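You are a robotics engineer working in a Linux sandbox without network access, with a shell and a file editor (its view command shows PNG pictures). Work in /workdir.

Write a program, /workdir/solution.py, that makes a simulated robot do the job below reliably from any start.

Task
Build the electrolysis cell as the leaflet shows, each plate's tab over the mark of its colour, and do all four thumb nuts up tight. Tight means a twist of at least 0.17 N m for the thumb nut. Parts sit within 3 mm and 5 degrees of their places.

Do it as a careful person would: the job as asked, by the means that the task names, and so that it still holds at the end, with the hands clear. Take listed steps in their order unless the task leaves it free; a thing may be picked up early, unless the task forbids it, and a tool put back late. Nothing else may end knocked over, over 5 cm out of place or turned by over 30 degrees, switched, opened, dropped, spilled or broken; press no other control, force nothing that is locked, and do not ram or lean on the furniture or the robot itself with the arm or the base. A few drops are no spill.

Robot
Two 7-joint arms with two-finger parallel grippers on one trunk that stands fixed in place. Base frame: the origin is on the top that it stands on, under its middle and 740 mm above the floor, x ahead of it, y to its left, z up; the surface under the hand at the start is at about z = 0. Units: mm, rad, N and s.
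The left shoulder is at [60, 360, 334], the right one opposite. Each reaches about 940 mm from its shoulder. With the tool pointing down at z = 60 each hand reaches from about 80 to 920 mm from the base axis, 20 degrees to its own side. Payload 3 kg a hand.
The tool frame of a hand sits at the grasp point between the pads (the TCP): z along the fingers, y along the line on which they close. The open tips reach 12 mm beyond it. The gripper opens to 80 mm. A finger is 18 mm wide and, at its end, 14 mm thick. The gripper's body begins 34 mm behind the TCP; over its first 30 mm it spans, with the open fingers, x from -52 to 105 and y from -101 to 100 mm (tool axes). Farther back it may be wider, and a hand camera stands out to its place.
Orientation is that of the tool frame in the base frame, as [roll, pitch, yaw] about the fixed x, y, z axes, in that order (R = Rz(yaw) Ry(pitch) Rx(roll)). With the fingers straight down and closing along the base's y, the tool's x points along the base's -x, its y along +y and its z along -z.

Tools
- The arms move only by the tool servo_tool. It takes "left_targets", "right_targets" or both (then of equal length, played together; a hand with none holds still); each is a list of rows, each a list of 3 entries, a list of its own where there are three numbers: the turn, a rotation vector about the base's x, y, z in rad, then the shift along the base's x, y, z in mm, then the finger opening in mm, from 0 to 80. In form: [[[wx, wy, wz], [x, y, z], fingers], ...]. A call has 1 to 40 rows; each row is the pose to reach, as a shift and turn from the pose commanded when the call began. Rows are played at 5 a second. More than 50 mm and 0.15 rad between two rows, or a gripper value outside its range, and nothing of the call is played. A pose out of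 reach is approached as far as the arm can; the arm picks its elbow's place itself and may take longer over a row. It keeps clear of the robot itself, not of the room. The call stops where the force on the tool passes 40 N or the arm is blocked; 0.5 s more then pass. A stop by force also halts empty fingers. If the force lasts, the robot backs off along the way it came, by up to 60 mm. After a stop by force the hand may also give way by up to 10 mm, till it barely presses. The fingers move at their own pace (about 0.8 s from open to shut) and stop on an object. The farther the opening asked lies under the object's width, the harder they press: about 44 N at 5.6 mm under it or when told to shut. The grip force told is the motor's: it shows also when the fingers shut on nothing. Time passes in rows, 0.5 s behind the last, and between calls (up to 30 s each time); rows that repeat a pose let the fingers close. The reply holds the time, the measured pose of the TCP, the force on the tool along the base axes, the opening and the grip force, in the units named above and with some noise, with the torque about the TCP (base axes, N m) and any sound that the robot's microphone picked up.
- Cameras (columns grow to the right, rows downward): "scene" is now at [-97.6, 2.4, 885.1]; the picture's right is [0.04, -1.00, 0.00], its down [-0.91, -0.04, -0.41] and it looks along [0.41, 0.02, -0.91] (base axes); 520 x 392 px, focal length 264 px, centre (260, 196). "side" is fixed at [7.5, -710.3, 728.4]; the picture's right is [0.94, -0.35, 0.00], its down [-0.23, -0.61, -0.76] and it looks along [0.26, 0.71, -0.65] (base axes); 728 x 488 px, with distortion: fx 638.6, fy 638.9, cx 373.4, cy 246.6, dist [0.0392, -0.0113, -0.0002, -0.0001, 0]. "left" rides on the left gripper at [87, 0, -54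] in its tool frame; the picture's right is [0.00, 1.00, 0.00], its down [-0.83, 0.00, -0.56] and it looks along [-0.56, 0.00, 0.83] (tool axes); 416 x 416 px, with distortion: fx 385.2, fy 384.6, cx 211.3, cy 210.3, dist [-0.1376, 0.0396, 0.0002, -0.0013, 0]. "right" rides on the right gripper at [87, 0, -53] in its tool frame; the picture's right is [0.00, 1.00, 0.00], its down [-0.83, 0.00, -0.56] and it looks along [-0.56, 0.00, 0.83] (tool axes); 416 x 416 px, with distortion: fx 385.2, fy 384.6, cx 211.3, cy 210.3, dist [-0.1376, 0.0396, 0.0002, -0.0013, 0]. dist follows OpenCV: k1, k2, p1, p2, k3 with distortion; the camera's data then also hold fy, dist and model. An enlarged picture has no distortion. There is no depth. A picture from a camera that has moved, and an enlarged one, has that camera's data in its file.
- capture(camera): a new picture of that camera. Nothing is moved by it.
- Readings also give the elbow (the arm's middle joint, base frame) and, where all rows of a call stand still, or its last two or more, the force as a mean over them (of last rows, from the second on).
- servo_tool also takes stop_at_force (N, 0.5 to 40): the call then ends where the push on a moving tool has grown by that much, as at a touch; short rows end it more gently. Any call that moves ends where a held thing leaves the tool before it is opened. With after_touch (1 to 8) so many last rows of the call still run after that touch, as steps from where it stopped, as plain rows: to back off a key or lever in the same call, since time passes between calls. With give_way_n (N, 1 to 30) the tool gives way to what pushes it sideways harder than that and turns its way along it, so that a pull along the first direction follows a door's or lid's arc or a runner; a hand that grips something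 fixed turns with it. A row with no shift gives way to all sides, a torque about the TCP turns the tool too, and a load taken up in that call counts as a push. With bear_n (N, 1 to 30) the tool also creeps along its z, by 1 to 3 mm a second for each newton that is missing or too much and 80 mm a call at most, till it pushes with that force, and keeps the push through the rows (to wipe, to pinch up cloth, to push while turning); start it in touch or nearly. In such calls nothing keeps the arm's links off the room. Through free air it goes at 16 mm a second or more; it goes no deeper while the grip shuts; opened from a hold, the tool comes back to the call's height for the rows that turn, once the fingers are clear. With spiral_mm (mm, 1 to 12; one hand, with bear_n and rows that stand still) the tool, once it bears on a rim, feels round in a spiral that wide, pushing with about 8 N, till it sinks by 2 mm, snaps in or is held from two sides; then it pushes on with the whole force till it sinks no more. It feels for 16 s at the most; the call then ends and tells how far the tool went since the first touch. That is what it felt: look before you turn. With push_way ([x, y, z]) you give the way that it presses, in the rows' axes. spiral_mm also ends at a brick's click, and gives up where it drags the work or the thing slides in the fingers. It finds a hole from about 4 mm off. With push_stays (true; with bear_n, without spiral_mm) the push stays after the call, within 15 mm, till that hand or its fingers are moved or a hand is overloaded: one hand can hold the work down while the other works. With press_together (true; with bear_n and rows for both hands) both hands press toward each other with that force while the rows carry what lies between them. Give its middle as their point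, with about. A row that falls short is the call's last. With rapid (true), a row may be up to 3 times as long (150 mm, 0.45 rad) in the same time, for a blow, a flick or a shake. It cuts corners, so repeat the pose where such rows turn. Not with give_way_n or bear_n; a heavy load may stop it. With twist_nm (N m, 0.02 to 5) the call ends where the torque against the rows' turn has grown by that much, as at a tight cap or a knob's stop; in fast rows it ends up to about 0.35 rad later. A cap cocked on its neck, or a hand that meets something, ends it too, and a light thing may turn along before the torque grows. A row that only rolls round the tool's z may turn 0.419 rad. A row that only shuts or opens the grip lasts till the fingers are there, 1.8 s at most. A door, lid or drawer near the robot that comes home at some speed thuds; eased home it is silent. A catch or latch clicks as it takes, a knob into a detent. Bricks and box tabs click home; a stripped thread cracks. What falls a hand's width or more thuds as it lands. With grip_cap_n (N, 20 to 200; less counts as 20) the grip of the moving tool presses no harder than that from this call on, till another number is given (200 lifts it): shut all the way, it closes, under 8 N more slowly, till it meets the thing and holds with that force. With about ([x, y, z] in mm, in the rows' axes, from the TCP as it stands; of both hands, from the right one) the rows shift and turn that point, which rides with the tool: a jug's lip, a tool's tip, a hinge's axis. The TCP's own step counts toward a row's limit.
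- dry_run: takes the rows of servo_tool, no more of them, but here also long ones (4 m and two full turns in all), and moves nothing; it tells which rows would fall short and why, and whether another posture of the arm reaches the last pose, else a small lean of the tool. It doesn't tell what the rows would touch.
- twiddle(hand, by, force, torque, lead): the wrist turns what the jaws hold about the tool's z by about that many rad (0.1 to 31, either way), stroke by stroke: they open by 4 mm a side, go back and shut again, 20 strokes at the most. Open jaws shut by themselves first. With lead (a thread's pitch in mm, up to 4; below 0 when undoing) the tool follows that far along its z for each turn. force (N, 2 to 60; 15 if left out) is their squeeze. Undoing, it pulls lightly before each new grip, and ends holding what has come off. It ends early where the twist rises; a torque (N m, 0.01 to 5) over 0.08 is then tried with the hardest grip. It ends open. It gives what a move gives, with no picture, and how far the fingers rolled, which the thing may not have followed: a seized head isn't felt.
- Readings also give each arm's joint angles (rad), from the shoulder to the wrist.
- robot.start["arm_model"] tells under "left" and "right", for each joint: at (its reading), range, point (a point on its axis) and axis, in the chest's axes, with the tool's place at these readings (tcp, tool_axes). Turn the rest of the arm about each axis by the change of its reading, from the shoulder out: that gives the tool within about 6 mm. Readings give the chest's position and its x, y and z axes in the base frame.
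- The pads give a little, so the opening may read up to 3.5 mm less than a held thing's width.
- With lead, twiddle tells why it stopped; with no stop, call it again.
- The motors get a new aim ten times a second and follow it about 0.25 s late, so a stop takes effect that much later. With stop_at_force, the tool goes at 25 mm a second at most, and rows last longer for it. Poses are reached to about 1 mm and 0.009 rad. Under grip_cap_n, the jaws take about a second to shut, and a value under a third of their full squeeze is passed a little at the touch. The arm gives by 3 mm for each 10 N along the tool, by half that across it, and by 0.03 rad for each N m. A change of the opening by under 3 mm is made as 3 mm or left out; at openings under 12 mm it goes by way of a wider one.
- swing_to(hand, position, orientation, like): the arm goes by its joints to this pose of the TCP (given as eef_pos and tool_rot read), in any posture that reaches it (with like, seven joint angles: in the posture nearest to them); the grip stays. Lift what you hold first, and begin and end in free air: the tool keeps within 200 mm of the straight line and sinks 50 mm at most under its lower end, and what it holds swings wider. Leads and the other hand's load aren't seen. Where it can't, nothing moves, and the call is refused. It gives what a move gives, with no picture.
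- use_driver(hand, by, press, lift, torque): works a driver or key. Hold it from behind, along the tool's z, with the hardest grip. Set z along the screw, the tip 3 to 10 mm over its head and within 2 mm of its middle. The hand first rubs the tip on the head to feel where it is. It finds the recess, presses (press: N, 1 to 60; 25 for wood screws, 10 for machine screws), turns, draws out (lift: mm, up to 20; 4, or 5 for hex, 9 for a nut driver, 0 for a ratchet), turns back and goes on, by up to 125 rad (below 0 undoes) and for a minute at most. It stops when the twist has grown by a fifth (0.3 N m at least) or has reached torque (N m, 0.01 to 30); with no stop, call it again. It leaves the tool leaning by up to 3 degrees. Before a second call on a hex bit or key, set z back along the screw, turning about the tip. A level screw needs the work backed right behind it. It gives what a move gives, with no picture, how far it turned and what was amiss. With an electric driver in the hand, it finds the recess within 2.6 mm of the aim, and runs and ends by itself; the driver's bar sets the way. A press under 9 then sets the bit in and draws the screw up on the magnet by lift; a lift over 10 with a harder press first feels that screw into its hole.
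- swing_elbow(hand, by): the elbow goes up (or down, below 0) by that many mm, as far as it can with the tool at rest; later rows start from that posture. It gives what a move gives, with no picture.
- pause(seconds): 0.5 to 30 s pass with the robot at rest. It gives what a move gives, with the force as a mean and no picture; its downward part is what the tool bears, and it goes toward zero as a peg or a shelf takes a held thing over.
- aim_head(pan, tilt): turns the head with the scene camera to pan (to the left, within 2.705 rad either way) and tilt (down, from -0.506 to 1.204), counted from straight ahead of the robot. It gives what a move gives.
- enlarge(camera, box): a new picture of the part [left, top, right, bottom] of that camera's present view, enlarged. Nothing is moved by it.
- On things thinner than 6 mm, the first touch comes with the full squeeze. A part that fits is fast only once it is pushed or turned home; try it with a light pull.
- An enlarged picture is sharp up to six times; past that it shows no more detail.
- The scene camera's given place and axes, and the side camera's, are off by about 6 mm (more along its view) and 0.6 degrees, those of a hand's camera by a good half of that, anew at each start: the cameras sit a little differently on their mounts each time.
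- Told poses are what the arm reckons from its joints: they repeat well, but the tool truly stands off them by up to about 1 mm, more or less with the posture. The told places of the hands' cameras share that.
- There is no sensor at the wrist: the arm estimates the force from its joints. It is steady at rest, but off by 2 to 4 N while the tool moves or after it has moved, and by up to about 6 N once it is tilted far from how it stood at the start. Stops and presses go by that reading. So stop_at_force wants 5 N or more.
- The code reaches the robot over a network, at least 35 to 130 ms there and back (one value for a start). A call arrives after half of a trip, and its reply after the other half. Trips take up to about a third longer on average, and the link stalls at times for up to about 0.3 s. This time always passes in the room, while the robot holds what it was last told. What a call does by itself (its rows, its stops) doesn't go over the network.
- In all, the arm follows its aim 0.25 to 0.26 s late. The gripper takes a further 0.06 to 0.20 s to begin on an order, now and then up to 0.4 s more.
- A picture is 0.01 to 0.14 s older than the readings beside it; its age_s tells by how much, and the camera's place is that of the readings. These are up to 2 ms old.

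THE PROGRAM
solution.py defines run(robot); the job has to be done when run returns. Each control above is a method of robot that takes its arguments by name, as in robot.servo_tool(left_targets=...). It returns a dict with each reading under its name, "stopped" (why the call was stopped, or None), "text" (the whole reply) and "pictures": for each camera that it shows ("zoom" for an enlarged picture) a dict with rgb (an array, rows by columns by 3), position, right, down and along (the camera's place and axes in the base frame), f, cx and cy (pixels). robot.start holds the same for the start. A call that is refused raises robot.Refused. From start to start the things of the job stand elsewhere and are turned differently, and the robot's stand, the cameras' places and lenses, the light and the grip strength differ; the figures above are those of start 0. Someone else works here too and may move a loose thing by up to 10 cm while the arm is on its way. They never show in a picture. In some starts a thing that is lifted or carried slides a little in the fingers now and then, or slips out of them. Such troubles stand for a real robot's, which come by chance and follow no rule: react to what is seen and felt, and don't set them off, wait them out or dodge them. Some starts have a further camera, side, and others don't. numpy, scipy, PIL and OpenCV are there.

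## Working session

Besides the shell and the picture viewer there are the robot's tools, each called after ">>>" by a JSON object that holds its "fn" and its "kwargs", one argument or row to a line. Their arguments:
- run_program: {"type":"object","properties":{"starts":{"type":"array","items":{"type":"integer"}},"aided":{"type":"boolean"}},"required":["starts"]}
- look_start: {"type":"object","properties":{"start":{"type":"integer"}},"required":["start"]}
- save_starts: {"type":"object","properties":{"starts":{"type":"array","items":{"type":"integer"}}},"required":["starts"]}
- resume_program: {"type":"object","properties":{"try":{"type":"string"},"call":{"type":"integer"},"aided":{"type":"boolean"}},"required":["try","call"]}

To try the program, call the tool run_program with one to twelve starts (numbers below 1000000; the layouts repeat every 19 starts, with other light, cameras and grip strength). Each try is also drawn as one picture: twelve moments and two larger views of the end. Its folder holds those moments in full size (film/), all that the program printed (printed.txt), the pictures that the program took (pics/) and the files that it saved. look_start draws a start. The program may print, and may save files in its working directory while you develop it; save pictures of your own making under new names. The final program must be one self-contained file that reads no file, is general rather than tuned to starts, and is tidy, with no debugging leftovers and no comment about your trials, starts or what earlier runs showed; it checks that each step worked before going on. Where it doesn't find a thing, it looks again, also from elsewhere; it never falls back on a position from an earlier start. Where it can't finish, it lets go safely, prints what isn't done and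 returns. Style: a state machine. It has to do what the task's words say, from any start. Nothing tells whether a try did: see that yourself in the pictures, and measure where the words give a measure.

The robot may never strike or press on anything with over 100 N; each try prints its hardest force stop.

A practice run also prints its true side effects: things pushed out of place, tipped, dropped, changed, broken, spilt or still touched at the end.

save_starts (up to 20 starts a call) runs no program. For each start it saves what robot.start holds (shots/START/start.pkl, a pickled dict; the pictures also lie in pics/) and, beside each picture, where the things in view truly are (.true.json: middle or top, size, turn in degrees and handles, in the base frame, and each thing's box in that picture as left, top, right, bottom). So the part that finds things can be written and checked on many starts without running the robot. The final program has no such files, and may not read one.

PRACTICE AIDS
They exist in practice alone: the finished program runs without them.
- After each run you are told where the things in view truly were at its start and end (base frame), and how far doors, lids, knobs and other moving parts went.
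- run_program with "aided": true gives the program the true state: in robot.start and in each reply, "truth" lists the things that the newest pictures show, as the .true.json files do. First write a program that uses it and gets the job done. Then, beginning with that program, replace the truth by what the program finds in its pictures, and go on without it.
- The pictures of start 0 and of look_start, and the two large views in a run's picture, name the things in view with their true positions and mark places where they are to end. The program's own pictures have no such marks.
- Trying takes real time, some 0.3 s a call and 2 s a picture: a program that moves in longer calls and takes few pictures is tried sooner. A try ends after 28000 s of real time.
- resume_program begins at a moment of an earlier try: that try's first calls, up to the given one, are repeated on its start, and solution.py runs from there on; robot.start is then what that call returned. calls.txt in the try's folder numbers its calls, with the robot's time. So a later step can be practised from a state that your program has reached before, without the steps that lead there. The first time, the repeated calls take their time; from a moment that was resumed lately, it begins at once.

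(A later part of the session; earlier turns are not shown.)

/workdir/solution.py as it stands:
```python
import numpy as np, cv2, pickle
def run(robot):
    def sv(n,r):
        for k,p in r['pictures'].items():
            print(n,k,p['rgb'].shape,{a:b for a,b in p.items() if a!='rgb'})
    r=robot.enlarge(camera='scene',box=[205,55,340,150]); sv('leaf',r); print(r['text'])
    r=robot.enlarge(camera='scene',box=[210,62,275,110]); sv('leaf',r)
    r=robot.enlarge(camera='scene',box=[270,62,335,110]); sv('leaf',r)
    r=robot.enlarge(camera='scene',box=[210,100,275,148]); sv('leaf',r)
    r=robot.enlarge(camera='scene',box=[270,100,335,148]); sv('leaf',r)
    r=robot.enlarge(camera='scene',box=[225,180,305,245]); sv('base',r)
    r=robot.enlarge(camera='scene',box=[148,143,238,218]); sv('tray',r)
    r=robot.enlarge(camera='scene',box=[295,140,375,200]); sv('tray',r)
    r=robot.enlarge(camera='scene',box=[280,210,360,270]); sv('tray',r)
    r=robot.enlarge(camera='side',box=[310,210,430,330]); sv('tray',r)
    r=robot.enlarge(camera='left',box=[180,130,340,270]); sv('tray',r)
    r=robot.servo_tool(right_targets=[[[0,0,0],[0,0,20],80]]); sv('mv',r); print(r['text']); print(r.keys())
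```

View /workdir/v/a.png

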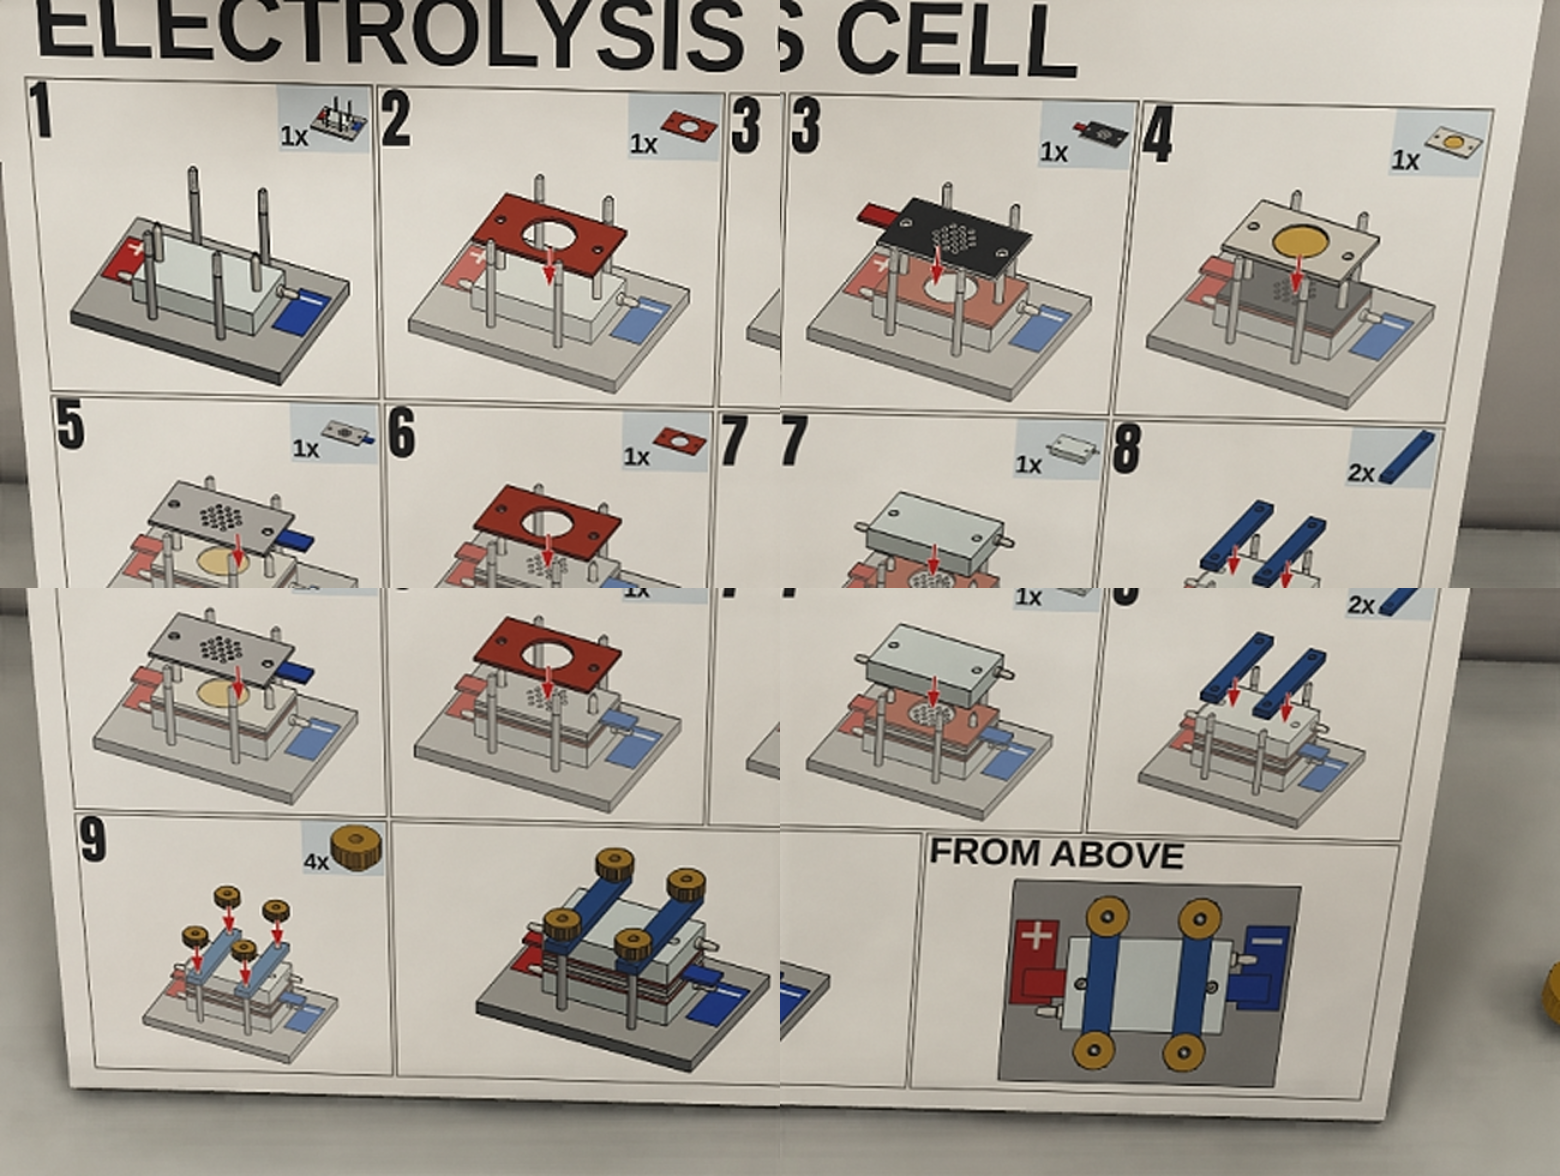

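View /workdir/v/b.png

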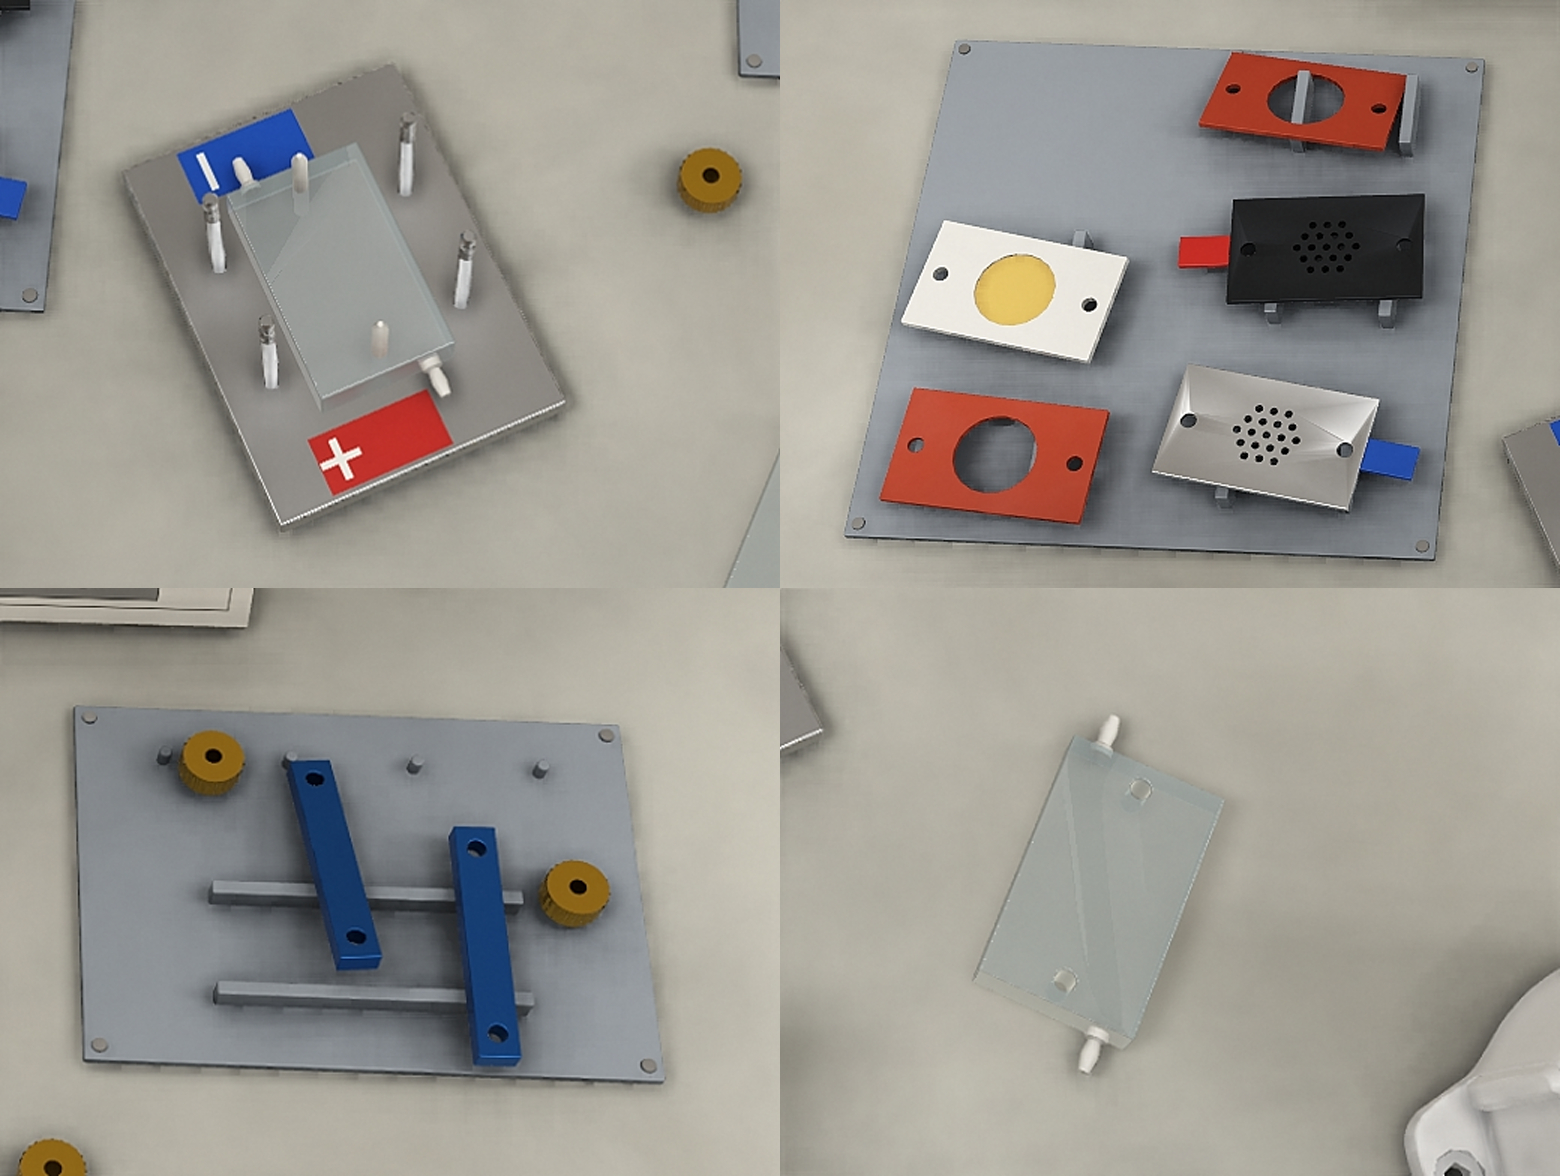

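View /workdir/v/c.png

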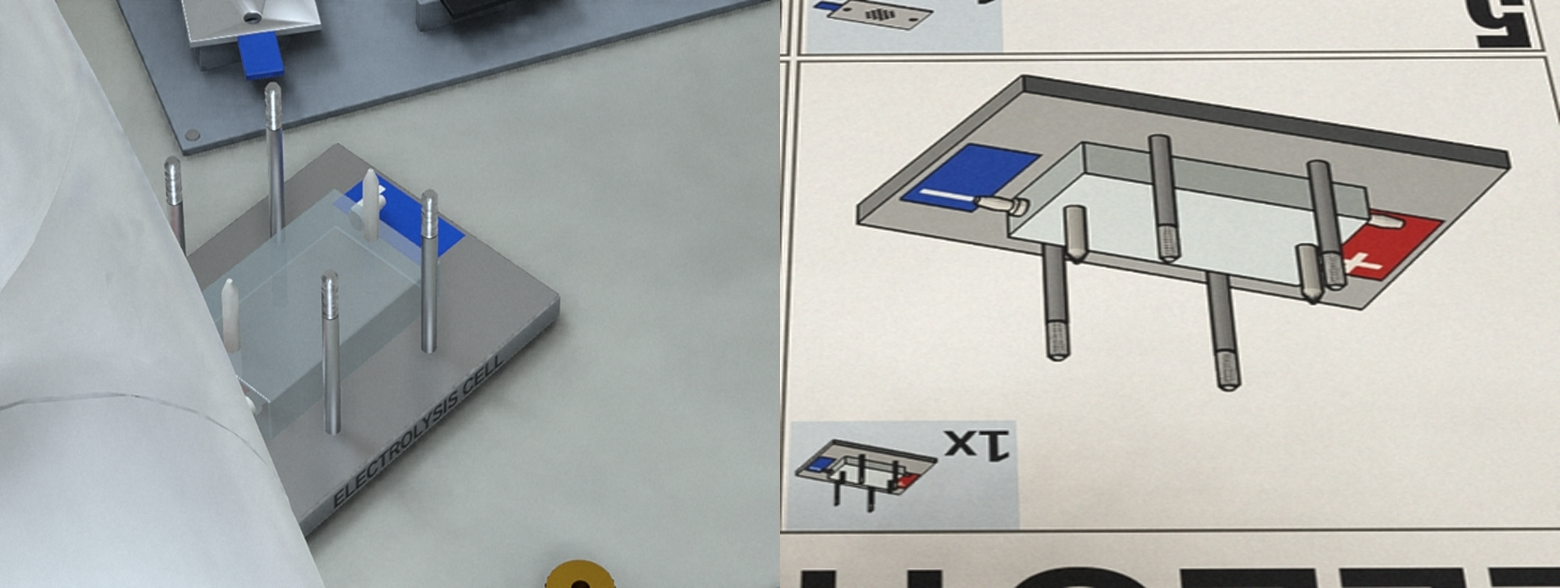

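```bash
mkdir -p /workdir/dev; cd /workdir/dev; cat > xlib.py <<'EOF'
import numpy as np, cv2, pickle, math
from scipy.spatial.transform import Rotation as Rot
def down(yaw): return Rot.from_euler('xyz',[math.pi,0,yaw]).as_matrix()
class Rec:
    def __init__(s,robot):
        s.r=robot; s.log=[]; s.last=robot.start; s.n=0
        s.cmd={h:s.pose(h) for h in('left','right')}; s.open={h:robot.start[h+'_gripper_width'] for h in('left','right')}
        s.log.append(('start',{},robot.start))
    def pose(s,h): return np.array(s.last[h+'_eef_pos'],float),Rot.from_euler('xyz',s.last[h+'_tool_rot']).as_matrix()
    def call(s,name,tag='',**k):
        r=getattr(s.r,name)(**k); s.n+=1
        if 'left_eef_pos' in r: s.last=r
        s.log.append((name,dict(k,tag=tag),r)); return r
    def save(s): pickle.dump(s.log,open('log.pkl','wb'))
    def move(s,h,p=None,R=None,o=None,v=45,w=0.14,hold=0,turn=None,quiet=False,**k):
        p0,R0=s.cmd[h]
        p=p0 if p is None else np.array(p,float); R=R0 if R is None else R
        if o is not None: s.open[h]=o
        rv=Rot.from_matrix(R@R0.T).as_rotvec()
        if turn is not None: rv=np.array([0,0,turn]); R=Rot.from_rotvec(rv).as_matrix()@R0
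        n=max(1,math.ceil(np.linalg.norm(p-p0)/v),math.ceil(np.linalg.norm(rv)/w))
        rows=[[(rv*t).tolist(),((p-p0)*t).tolist(),s.open[h]] for t in list(np.arange(1,n+1)/n)+[1]*hold]
        r=s.call('servo_tool',**{h+'_targets':rows},**k)
        s.cmd[h]=(p,R)
        pm,Rm=s.pose(h)
        if not quiet: print(s.n,h,'to',p.round(1),'err',(pm-p).round(1),(Rot.from_matrix(Rm@R.T).as_rotvec()*1e3).round(0),'F',r[h+'_wrist_force'],'w',r[h+'_gripper_width'],r[h+'_gripper_force'],r['stopped'] or '', np.round(r[h+'_joint angles'],2))
        if r['stopped']: s.cmd[h]=(pm,Rm)
        return r
    def cap(s,c,tag=''): return s.call('capture',tag=tag,camera=c)
    def zoom(s,c,box,tag=''): return s.call('enlarge',tag=tag,camera=c,box=box)
    def look(s,h,target,yaw,dist,o=None,tilt=0,**k):
        R=down(yaw)@Rot.from_rotvec([0,tilt,0]).as_matrix()
        c=np.array([87,0,-53.5])+dist*np.array([-.562,0,.827])
        return s.move(h,np.array(target)-R@c,R,o,**k)
def extra(r): return [l for l in r['text'].split('\n') if not l.startswith(('left_','right_','chest','head','clock','truth'))]
EOF
cat > e1.py <<'EOF'
def run(robot):
    x=Rec(robot)
    try:
        x.move('left',[400,300,380]); x.move('left',[300,650,380])
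        x.move('right',[400,-300,250])
        x.cap('side'); x.cap('scene')
        b=[238,20,30]
        x.look('right',b,np.pi,230); x.cap('right','base'); x.zoom('right',[0,0,416,416],'base')
        x.look('right',b,np.pi+0.47,200); x.cap('right','base')
        x.cap('side')
        x.look('right',b,np.pi+0.47+1.2,220); x.cap('right','base')
        x.look('right',b,np.pi+0.47,220)
        x.look('right',b,np.pi-0.6,220); x.cap('right','base')
        x.look('right',b,np.pi-1.6,220); x.cap('right','base')
        x.look('right',b,np.pi-2.6,220); x.cap('right','base')
        x.cap('side')
        x.look('right',b,np.pi-1.6,220,tilt=0.5); x.cap('right','base')
        x.look('right',b,np.pi-1.6,240,tilt=-0.4); x.cap('right','base')
        x.move('right',[330,-150,150],down(np.pi))
        for o in (56,22,0):
            x.move('right',o=o,hold=3); x.cap('right','f%d'%o)
        p=np.array([330,-150,150.])
        for d in ([.5,0,0],[1,0,0],[1.5,0,0],[1,0,0],[.5,0,0],[0,0,0],[0,.5,0],[0,1,0],[0,0,0],[0,0,-1],[0,0,-2],[0,0,0]):
            x.move('right',p+d)
        x.move('left',[330,330,200],down(np.pi))
        x.look('left',[274,203,20],np.pi/2,190); x.cap('left','cath')
        x.look('left',[373,211,20],np.pi/2,190); x.cap('left','an')
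        x.look('left',[459,220,20],np.pi/2,190); x.cap('left','g')
        x.look('left',[345,342,20],np.pi/2,190); x.cap('left','m')
        x.move('right',[330,-150,150],o=80)
        x.look('right',[410,-260,20],np.pi,220); x.cap('right','bars')
        x.look('right',[289,-126,10],np.pi,200); x.cap('right','nut')
        x.cap('side')
    finally: x.save()
EOF
cat xlib.py e1.py > ../solution.py
```

```text
(no output)
```

>>> {"fn": "run_program", "kwargs": {
  "starts": [0]
}}

```text
start 0: the program ran to its end; ended at 60 s after 59 calls; force stops 0; side effects: none; picture: runs/003_start0/film.png
truly, at the start (base frame, mm): cell base middle [238.0, 20.0, 40.0], turned 27.0 degrees; cell gasket middle [261.0, 337.0, 20.0], turned -95.0 degrees; anode plate middle [373.0, 211.0, 20.0], turned -86.0 degrees; membrane frame middle [345.0, 342.0, 20.0], turned -100.0 degrees; cathode plate middle [274.0, 203.0, 20.0], turned -99.0 degrees; cell gasket middle [459.0, 220.0, 14.0], turned -96.0 degrees; top cell block middle [141.0, -165.0, 9.0], turned 157.0 degrees; clamp bar middle [423.0, -236.0, 17.0], turned -85.0 degrees; clamp bar middle [388.0, -291.0, 18.0], turned -89.0 degrees; thumb nut middle [289.0, -126.0, 8.0], turned -18.0 degrees; thumb nut middle [592.0, -280.0, 8.0], turned 4.0 degrees; thumb nut middle [468.0, -192.0, 12.0], turned 135.0 degrees; thumb nut middle [415.0, -329.0, 12.0], turned 168.0 degrees; leaflet middle [634.0, -1.0, 133.0], turned -89.0 degrees
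truly, at the end (base frame, mm): cell base middle [238.0, 20.0, 40.0], turned 27.0 degrees; cell gasket middle [261.0, 337.0, 20.0], turned -95.0 degrees; anode plate middle [373.0, 211.0, 20.0], turned -86.0 degrees; membrane frame middle [345.0, 342.0, 20.0], turned -100.0 degrees; cathode plate middle [274.0, 203.0, 20.0], turned -99.0 degrees; cell gasket middle [459.0, 220.0, 14.0], turned -96.0 degrees; top cell block middle [141.0, -165.0, 9.0], turned 157.0 degrees; clamp bar middle [423.0, -236.0, 17.0], turned -85.0 degrees; clamp bar middle [388.0, -291.0, 18.0], turned -89.0 degrees; thumb nut middle [289.0, -126.0, 8.0], turned -18.0 degrees; thumb nut middle [592.0, -280.0, 8.0], turned 4.0 degrees; thumb nut middle [468.0, -192.0, 12.0], turned 135.0 degrees; thumb nut middle [415.0, -329.0, 12.0], turned 168.0 degrees; leaflet middle [634.0, -1.0, 133.0], turned -89.0 degrees
150.] err [-28.2  16.4  -0.3] [  1.   3. 922.] F [0.4, 0.5, 1.0] w 0.0 33.9  [ 0.94 -0.28 -0.23  2.94 -0.13  0.48 -0.08]
37 right to [ 330.5 -150.   150. ] err [-27.7  16.4  -0.3] [  1.   3. 922.] F [0.4, 0.6, 1.0] w 0.0 34.0  [ 0.94 -0.28 -0.23  2.94 -0.13  0.48 -0.08]
38 right to [ 330. -150.  150.] err [-28.4  16.3  -0.5] [  1.   3. 922.] F [0.5, 0.6, 0.7] w 0.0 34.3  [ 0.94 -0.28 -0.23  2.94 -0.13  0.48 -0.08]
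39 right to [ 330.  -149.5  150. ] err [-28.3  15.8  -0.4] [  1.   3. 922.] F [0.5, 0.5, 0.7] w 0.0 34.0  [ 0.94 -0.28 -0.23  2.94 -0.13  0.48 -0.08]
40 right to [ 330. -149.  150.] err [-28.3  16.4  -0.2] [  1.   3. 922.] F [0.4, 0.4, 1.2] w 0.0 34.0  [ 0.95 -0.28 -0.23  2.94 -0.13  0.48 -0.08]
41 right to [ 330. -150.  150.] err [-28.3  16.2  -0.3] [  1.   3. 922.] F [0.1, 2.8, 1.3] w 0.0 33.2  [ 0.94 -0.28 -0.23  2.94 -0.13  0.48 -0.08]
42 right to [ 330. -150.  149.] err [-28.2  16.1  -0.2] [  1.   1. 922.] F [-0.5, 2.2, 1.2] w 0.0 34.5  [ 0.95 -0.27 -0.23  2.94 -0.13  0.48 -0.08]
43 right to [ 330. -150.  148.] err [-28.4  16.3  -0.4] [  1.   1. 922.] F [-0.2, 2.4, 0.7] w 0.0 33.9  [ 0.95 -0.27 -0.23  2.94 -0.13  0.47 -0.08]
44 right to [ 330. -150.  150.] err [-28.4  16.1  -0.4] [  1.   3. 922.] F [0.4, 0.7, 0.5] w 0.0 34.1  [ 0.94 -0.28 -0.23  2.94 -0.13  0.48 -0.08]
45 left to [330. 330. 200.] err [-0.2 -1.  -0.5] [ 5. -2.  1.] F [-0.4, 1.3, 0.8] w 80.0 0.0  [ 0.76 -0.9  -0.84  3.03 -0.78  0.98  0.66]
46 left to [274.  222.8 123.6] err [45.1 86.1 61.3] [  -3.   -3. 1268.] F [-1.1, 0.6, -0.7] w 80.0 0.2  [ 1.01 -1.11 -1.1   3.04 -1.06  1.16  0.61]
48 left to [373.  230.8 123.6] err [45.6 86.5 61. ] [  -0.    2. 1269.] F [-2.5, -0.8, -0.3] w 80.0 0.0  [ 1.32 -0.91 -1.32  2.74 -1.06  1.06  0.57]
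50 left to [459.  239.8 123.6] err [44.8 86.7 61.7] [-1.000e+00  4.000e+00  1.269e+03] F [-1.7, 0.1, -0.2] w 80.0 0.1  [ 1.58 -0.85 -1.51  2.48 -1.04  1.05  0.49]
52 left to [345.  361.8 123.6] err [44.7 86.2 62. ] [  -4.   -4. 1269.] F [0.6, 0.1, -0.5] w 80.0 0.2  [ 0.9  -1.03 -1.3   2.79 -1.13  1.15  0.23]
54 right to [ 330. -150.  150.] err [-28.4  16.1  -0.5] [  1.   3. 922.] F [-1.1, -0.1, -0.3] w 80.0 0.1  [ 0.94 -0.28 -0.23  2.94 -0.13  0.48 -0.08]
55 right to [ 373.4 -260.   148.4] err [-28.1  16.1   0.1] [  6.   1. 924.] F [0.3, 1.2, 1.1] w 80.0 0.1  [ 0.73 -0.37 -0.44  3.   -0.32  0.5  -0.33]
57 right to [ 263.6 -126.   121.9] err [-28.7  15.7  -0.3] [ -5.   1. 920.] F [1.5, 0.7, 1.3] w 80.0 0.1  [ 1.42 -0.26 -0.58  3.01 -0.39  0.39  0.3 ]
```

```bash
cd /workdir; head -24 runs/003_start0/printed.txt; cd dev; python3 -c "
import pickle
from xlib import *
L=pickle.load(open('../runs/003_start0/log.pkl','rb'))
for i,(n,k,r) in enumerate(L):
    e=[l for l in extra(r) if 'allow a turn' not in l]
    if e and n=='servo_tool': print(i,n,e)
"; ls ../runs/003_start0/pics | grep png | tr '\n' ' '
```

```text
1 left to [400. 300. 380.] err [-0.6 -0.3 -0.2] [-1. -4. -0.] F [0.6, -1.8, -1.1] w 80.0 0.1  [ 0.23 -0.68 -0.05  2.58 -0.03  1.24  0.2 ]
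2 left to [300. 650. 380.] err [-0.5 -0.6 -0.5] [-2.  0. -0.] F [-0.9, -1.0, -0.6] w 80.0 0.1  [-0.07 -0.74 -0.67  2.48 -0.45  1.32 -0.48]
3 right to [ 400. -300.  250.] err [-0.4 -0.5 -0.2] [-2. -3. -1.] F [1.2, -0.3, 1.4] w 80.0 0.1  [ 0.08 -0.52  0.1   2.82  0.07  0.84  0.12]
6 right to [195.7  20.  166.7] err [-0.7 -0.2  0.3] [-4. -1. -2.] F [0.4, -0.1, -0.1] w 80.0 0.1  [ 0.44 -0.18  0.83  2.7   0.24  0.57  1.06]
9 right to [215.4   8.5 141.9] err [-0.2 -0.5  0.1] [-0.  4.  2.] F [0.9, 0.3, 1.4] w 80.0 0.1  [ 0.43 -0.08  0.76  2.73  0.12  0.48  0.61]
12 right to [241.6 -16.5 158.4] err [-0.7 -0.   0.3] [5. 0. 6.] F [0.0, 1.0, 0.2] w 80.0 0.0  [ 0.56 -0.16  0.56  2.76  0.18  0.52 -0.72]
14 right to [205.3   3.4 158.4] err [-0.   0.4 -0. ] [-2.  2. -1.] F [1.1, 1.0, 0.8] w 80.0 0.0  [ 0.46 -0.17  0.78  2.74  0.24  0.54  0.55]
15 right to [207.8  40.7 158.4] err [-0.3  0.2  0.1] [ 2. -4. -1.] F [-0.2, 1.4, 0.8] w 80.0 0.1  [ 0.28 -0.06  0.96  2.64  0.09  0.54  1.75]
17 right to [239.1  56.6 158.4] err [ 0.1 -0.2  0.4] [-2.  2. -1.] F [1.4, 1.1, -0.2] w 80.0 0.1  [-0.43 -0.74  1.64  2.47  1.    0.92  2.07]
19 right to [269.4  38.9 158.4] err [-28.3  16.3   0.1] [ -1.   3. 926.] F [0.9, 0.9, 1.3] w 80.0 0.0  [-0.42 -0.9   1.61  2.46  1.13  1.05  2.07]
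22 right to [237.1  -9.4 160.3] err [-28.1  16.5  -0.4] [ -10. -448.  810.] F [0.6, 0.4, 0.1] w 80.0 0.0  [-0.04 -0.71  1.42  2.82  1.82  0.72  0.55]
24 right to [240.9 120.5 144.9] err [-27.9  16.2  -0.1] [ 11. 362. 845.] F [-0.7, 0.0, 0.7] w 80.0 0.0  [ 1.2   0.39  0.1   2.01 -0.14  1.14  2.07]
26 right to [ 330. -150.  150.] err [-28.   15.8  -0.7] [  5.   3. 925.] F [0.4, 2.0, -0.1] w 80.0 0.0  [ 0.95 -0.28 -0.24  2.94 -0.13  0.48 -0.09]
27 right to [ 330. -150.  150.] err [-28.   16.3  -0.5] [  1.   3. 922.] F [0.1, 1.5, 0.9] w 55.9 0.0  [ 0.95 -0.28 -0.23  2.94 -0.13  0.48 -0.08]
29 right to [ 330. -150.  150.] err [-28.   16.3  -0.6] [  1.   3. 922.] F [0.1, 1.5, 0.9] w 22.1 0.2  [ 0.95 -0.28 -0.23  2.94 -0.13  0.48 -0.08]
31 right to [ 330. -150.  150.] err [-28.2  16.3  -0.1] [  1.   3. 922.] F [-0.1, 0.9, 0.6] w 0.0 34.0  [ 0.95 -0.28 -0.23  2.94 -0.13  0.48 -0.08]
33 right to [ 330.5 -150.   150. ] err [-28.7  16.3  -0.1] [  1.   3. 922.] F [-0.2, 0.9, 0.6] w 0.0 33.6  [ 0.95 -0.28 -0.23  2.94 -0.13  0.48 -0.08]
34 right to [ 331. -150.  150.] err [-28.1  16.4  -0.2] [  1.   3. 922.] F [0.4, 0.6, 1.0] w 0.0 33.8  [ 0.94 -0.28 -0.23  2.94 -0.13  0.48 -0.08]
35 right to [ 331.5 -150.   150. ] err [-28.7  16.4  -0.3] [  1.   3. 922.] F [0.4, 0.6, 1.0] w 0.0 33.8  [ 0.94 -0.28 -0.23  2.94 -0.13  0.48 -0.08]
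36 right to [ 331. -150.  150.] err [-28.2  16.4  -0.3] [  1.   3. 922.] F [0.4, 0.5, 1.0] w 0.0 33.9  [ 0.94 -0.28 -0.23  2.94 -0.13  0.48 -0.08]
37 right to [ 330.5 -150.   150. ] err [-27.7  16.4  -0.3] [  1.   3. 922.] F [0.4, 0.6, 1.0] w 0.0 34.0  [ 0.94 -0.28 -0.23  2.94 -0.13  0.48 -0.08]
38 right to [ 330. -150.  150.] err [-28.4  16.3  -0.5] [  1.   3. 922.] F [0.5, 0.6, 0.7] w 0.0 34.3  [ 0.94 -0.28 -0.23  2.94 -0.13  0.48 -0.08]
39 right to [ 330.  -149.5  150. ] err [-28.3  15.8  -0.4] [  1.   3. 922.] F [0.5, 0.5, 0.7] w 0.0 34.0  [ 0.94 -0.28 -0.23  2.94 -0.13  0.48 -0.08]
40 right to [ 330. -149.  150.] err [-28.3  16.4  -0.2] [  1.   3. 922.] F [0.4, 0.4, 1.2] w 0.0 34.0  [ 0.95 -0.28 -0.23  2.94 -0.13  0.48 -0.08]
19 servo_tool ["right hand out of reach, approached as far as the arm can: row 2 (row 2: the arm would meet the robot's body; short by 6.0 mm and 0.175 rad)"]
46 servo_tool ["left hand out of reach, approached as far as the arm can: row 3 (row 3: the arm would meet the robot's body; short by 8.0 mm and 0.087 rad)"]
000_left.png 000_right.png 000_scene.png 000_side.png 005_side.png 006_scene.png 008_right.png 009_zoom.png 011_right.png 012_side.png 015_right.png 018_right.png 021_right.png 023_right.png 024_side.png 026_right.png 029_right.png 033_right.png 035_right.png 037_right.png 055_left.png 057_left.png 059_left.png 062_left.png 065_right.png 067_right.png 068_side.png 
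```

```bash
cd /workdir; cat > dev/mont.py <<'EOF'
import sys,cv2,numpy as np
def mont(ims,cols,w,out,labels=None):
    T=[]
    for i,im in enumerate(ims):
        im=cv2.resize(im,(w,int(round(im.shape[0]*w/im.shape[1]))),interpolation=cv2.INTER_AREA if w<im.shape[1] else cv2.INTER_CUBIC)
        if labels: cv2.putText(im,str(labels[i]),(4,16),0,0.5,(0,0,0),3);cv2.putText(im,str(labels[i]),(4,16),0,0.5,(0,255,255),1)
        T.append(im)
    h=max(t.shape[0] for t in T)
    T=[np.pad(t,((0,h-t.shape[0]),(0,0),(0,0))) for t in T]
    while len(T)%cols: T.append(T[0]*0)
    cv2.imwrite(out,np.vstack([np.hstack(T[i:i+cols]) for i in range(0,len(T),cols)]))
if __name__=='__main__':
    f=sys.argv[4:]
    mont([cv2.imread(x) for x in f],int(sys.argv[2]),int(sys.argv[3]),'/workdir/v/'+sys.argv[1]+'.png',[x.split('/')[-1][:-4] for x in f])
EOF
cd runs/003_start0/pics; python3 /workdir/dev/mont.py a 4 416 008_right.png 011_right.png 015_right.png 018_right.png 021_right.png 026_right.png 033_right.png 037_right.png 055_left.png 057_left.png 062_left.png 065_right.png;  python3 /workdir/dev/mont.py b 2 728 005_side.png 012_side.png 024_side.png 006_scene.png
```

```text
(no output)
```

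View /workdir/v/a.png

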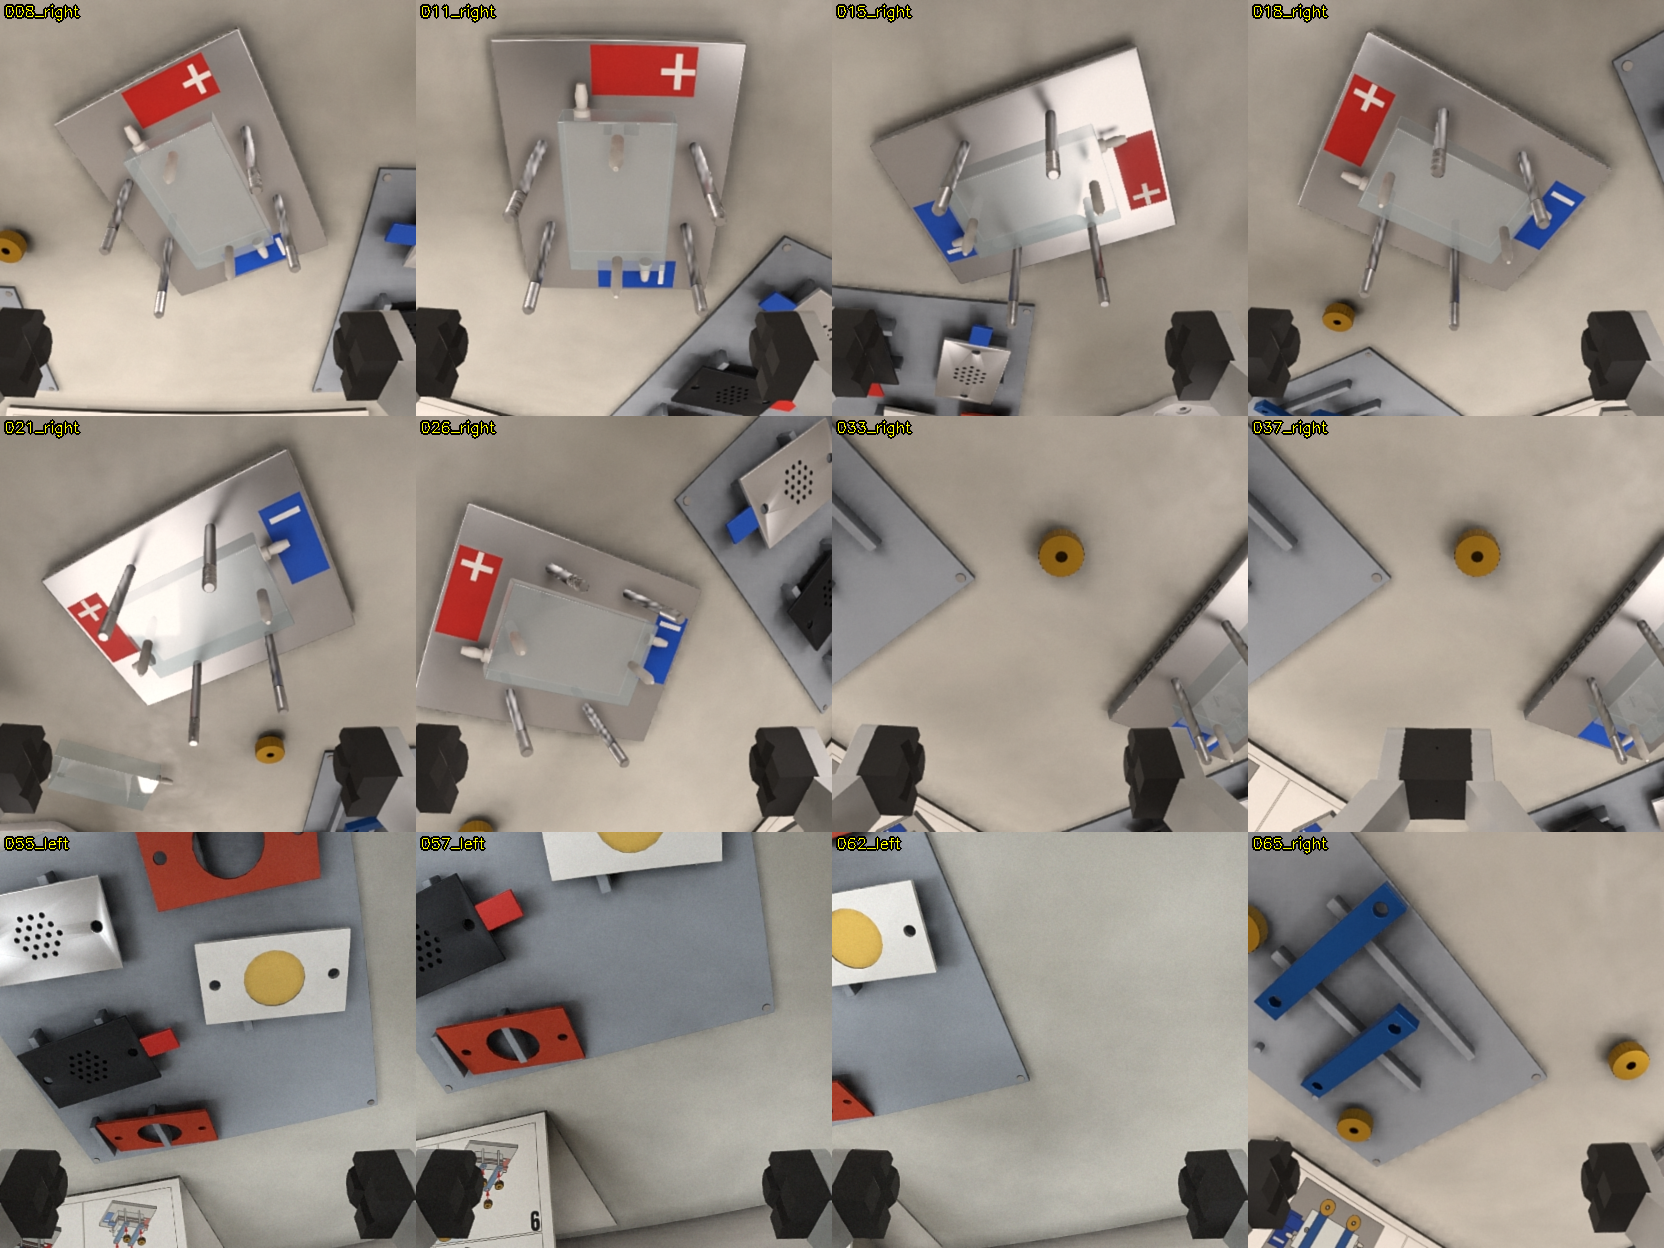

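View /workdir/v/b.png

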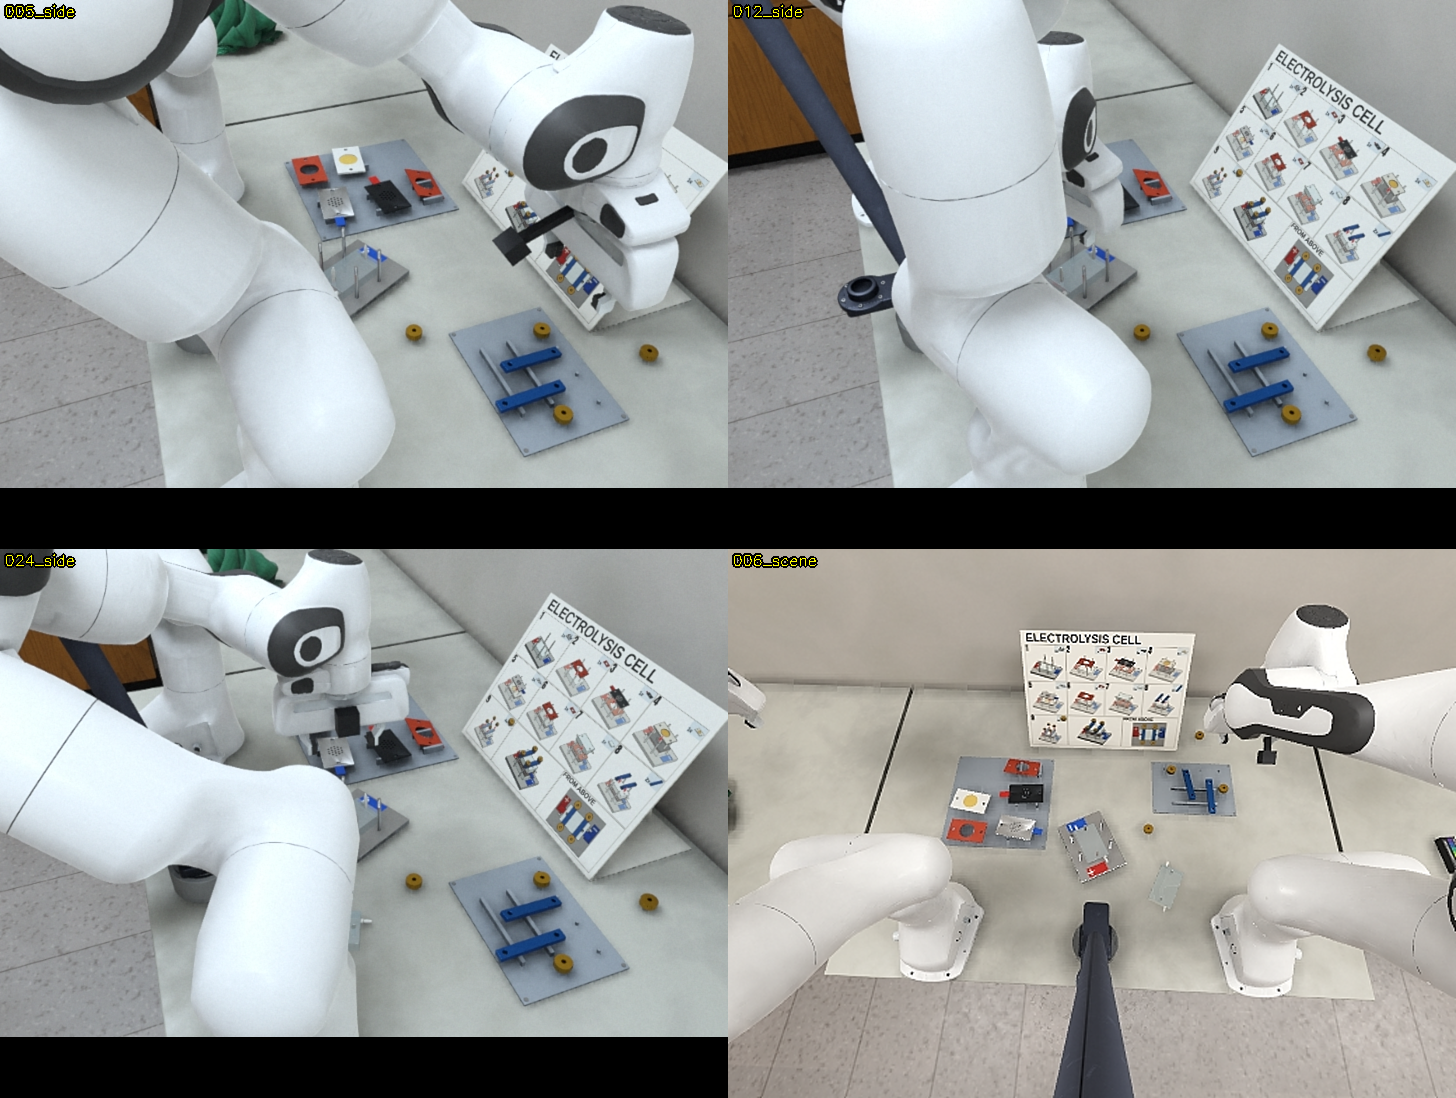

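```bash
cd /workdir/dev; cat > kin0.py <<'EOF'
import numpy as np, math
DH=[(0,333,0),(0,0,-1),(0,316,1),(82.5,0,1),(-82.5,384,-1),(0,0,1),(88,0,1)]
SIGN={'right':np.array([1,1,1,-1,1,-1,1.]),'left':np.array([-1,1,-1,-1,-1,-1,-1.])}
ZERO=np.array([0,0,0,0,0,math.pi,math.pi/4])
FOOT={'left':np.array([60,360,1.]),'right':np.array([60,-360,1.])}
def frames(h,q):
    q=np.atleast_2d(q)*SIGN[h]+ZERO
    T=np.tile(np.eye(4),(len(q),1,1)); T[:,:3,3]=FOOT[h]; out=[T]
    for i,(a,d,s) in enumerate(DH):
        c,n=np.cos(q[:,i]),np.sin(q[:,i]); ca=1-abs(s)
        M=np.zeros_like(T); M[:,0,0]=c;M[:,0,1]=-n;M[:,0,3]=a;M[:,1,0]=n*ca;M[:,1,1]=c*ca;M[:,1,2]=-s;M[:,1,3]=-d*s
        M[:,2,0]=n*s;M[:,2,1]=c*s;M[:,2,2]=ca;M[:,2,3]=d*ca;M[:,3,3]=1
        T=T@M; out.append(T)
    return np.stack(out,1)
EOF
python3 -c "
import pickle
from xlib import *
from kin0 import *
L=pickle.load(open('../runs/003_start0/log.pkl','rb'))
for i in (0,2,6,12,17,22,24,46,50,52):
  r=L[i][2]
  for h in ('left','right'):
    T=frames(h,r[h+'_joint angles'])[0,7]
    p=np.array(r[h+'_eef_pos']);R=Rot.from_euler('xyz',r[h+'_tool_rot']).as_matrix()
    print(i,h,(T[:3,:3].T@(p-T[:3,3])).round(1),Rot.from_matrix(T[:3,:3].T@R).as_rotvec().round(3))
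"
cat > e2.py <<'EOF'
def run(robot):
    x=Rec(robot)
    def dry(h,pts,R):
        p0,R0=x.cmd[h]; rv=Rot.from_matrix(R@R0.T).as_rotvec()
        rows=[[rv.tolist(),(np.array(p)-p0).tolist(),70] for p in pts]
        r=x.call('dry_run',**{h+'_targets':rows}); print(h,pts[-1],r['text'], [k for k in r if k not in('text','pictures','stopped')][:5])
    def swing(h,p,R,like=None):
        t=x.last['clock']
        try:
            k={'like':like} if like is not None else {}
            r=x.call('swing_to',hand=h,position=list(map(float,p)),orientation=Rot.from_matrix(R).as_euler('xyz').tolist(),**k)
            pm,Rm=x.pose(h); x.cmd[h]=(np.array(p,float),R)
            print('swing',h,p,round(r['clock']-t,1),(pm-p).round(1),np.round(r[h+'_joint angles'],2),extra(r))
        except robot.Refused as e: print('refused',h,p,e)
    try:
        x.move('left',[450,300,380]); x.move('right',[450,-300,350])
        for p in ([261,337],[214,453],[207,309],[213,399],[274,203]):
            for yaw in (np.pi/2,-np.pi/2):
                dry('left',[p+[200],p+[30]],down(yaw))
        dry('right',[[261,337,200],[261,337,30]],down(-np.pi/2))
        dry('right',[[96,-219,200],[96,-219,15]],down(-np.pi/2))
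        dry('left',[[96,-219,200],[96,-219,15]],down(np.pi/2))
        swing('left',[261,337,180],down(np.pi/2))
        swing('left',[261,337,180],down(-np.pi/2))
        x.cap('side')
        x.move('left',[261,337,80]); x.cap('side'); x.cap('scene')
        x.move('left',[261,337,200])
        swing('left',[450,300,300],down(np.pi),[0.1,-0.3,0,2.5,0,0.9,0.1])
        swing('left',[450,300,300],down(np.pi),[1.3,-0.8,-1.2,2.5,-0.9,1.2,0.6])
        x.move('left',[450,300,250]);x.move('left',[450,300,200]);x.move('left',[450,300,200],hold=10);x.move('left',[400,300,200],v=3)
        swing('right',[300,-50,250],down(np.pi+1.5))
        swing('right',[300,-50,250],down(np.pi-1.5))
    finally: x.save()
EOF
cat xlib.py e2.py > ../solution.py
```

```text
0 left [ -0.   -0.8 205.9] [0.004 0.    2.356]
0 right [-1.000e-01 -2.000e-01  2.068e+02] [ 0.000e+00 -1.000e-03  2.355e+00]
2 left [-4.000e-01  2.000e-01  2.071e+02] [ 1.000e-03 -1.000e-03  2.355e+00]
2 right [  0.  -0. 207.] [-1.000e-03 -0.000e+00  2.357e+00]
6 left [-3.000e-01  1.000e-01  2.068e+02] [ 2.000e-03 -2.000e-03  2.357e+00]
6 right [1.000e-01 1.000e-01 2.072e+02] [-1.000e-03  2.000e-03  2.356e+00]
12 left [ -0.4  -0.  206.8] [2.000e-03 1.000e-03 2.355e+00]
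12 right [1.000e-01 2.000e-01 2.068e+02] [1.000e-03 0.000e+00 2.356e+00]
17 left [-7.000e-01 -1.000e-01  2.068e+02] [ 1.000e-03 -0.000e+00  2.355e+00]
17 right [1.00e-01 2.00e-01 2.07e+02] [0.000e+00 1.000e-03 2.357e+00]
22 left [ -0.7  -0.  206.8] [ 1.000e-03 -0.000e+00  2.355e+00]
22 right [ -0.5   0.5 207.3] [-2.000e-03  0.000e+00  2.356e+00]
24 left [ -0.6   0.  206.8] [ 1.000e-03 -2.000e-03  2.355e+00]
24 right [-0.000e+00  1.000e-01  2.076e+02] [1.000e-03 2.000e-03 2.356e+00]
46 left [ -0.    0.  207.1] [-0.000e+00 -1.000e-03  2.357e+00]
46 right [ -0.6   0.  207.3] [-2.000e-03  0.000e+00  2.356e+00]
50 left [-7.000e-01 -2.000e-01  2.071e+02] [0.000e+00 1.000e-03 2.353e+00]
50 right [-6.000e-01  1.000e-01  2.073e+02] [-2.000e-03  0.000e+00  2.356e+00]
52 left [ -0.    0.3 206.9] [-1.000e-03  0.000e+00  2.356e+00]
52 right [-6.000e-01 -1.000e-01  2.074e+02] [-2.000e-03  1.000e-03  2.354e+00]
```

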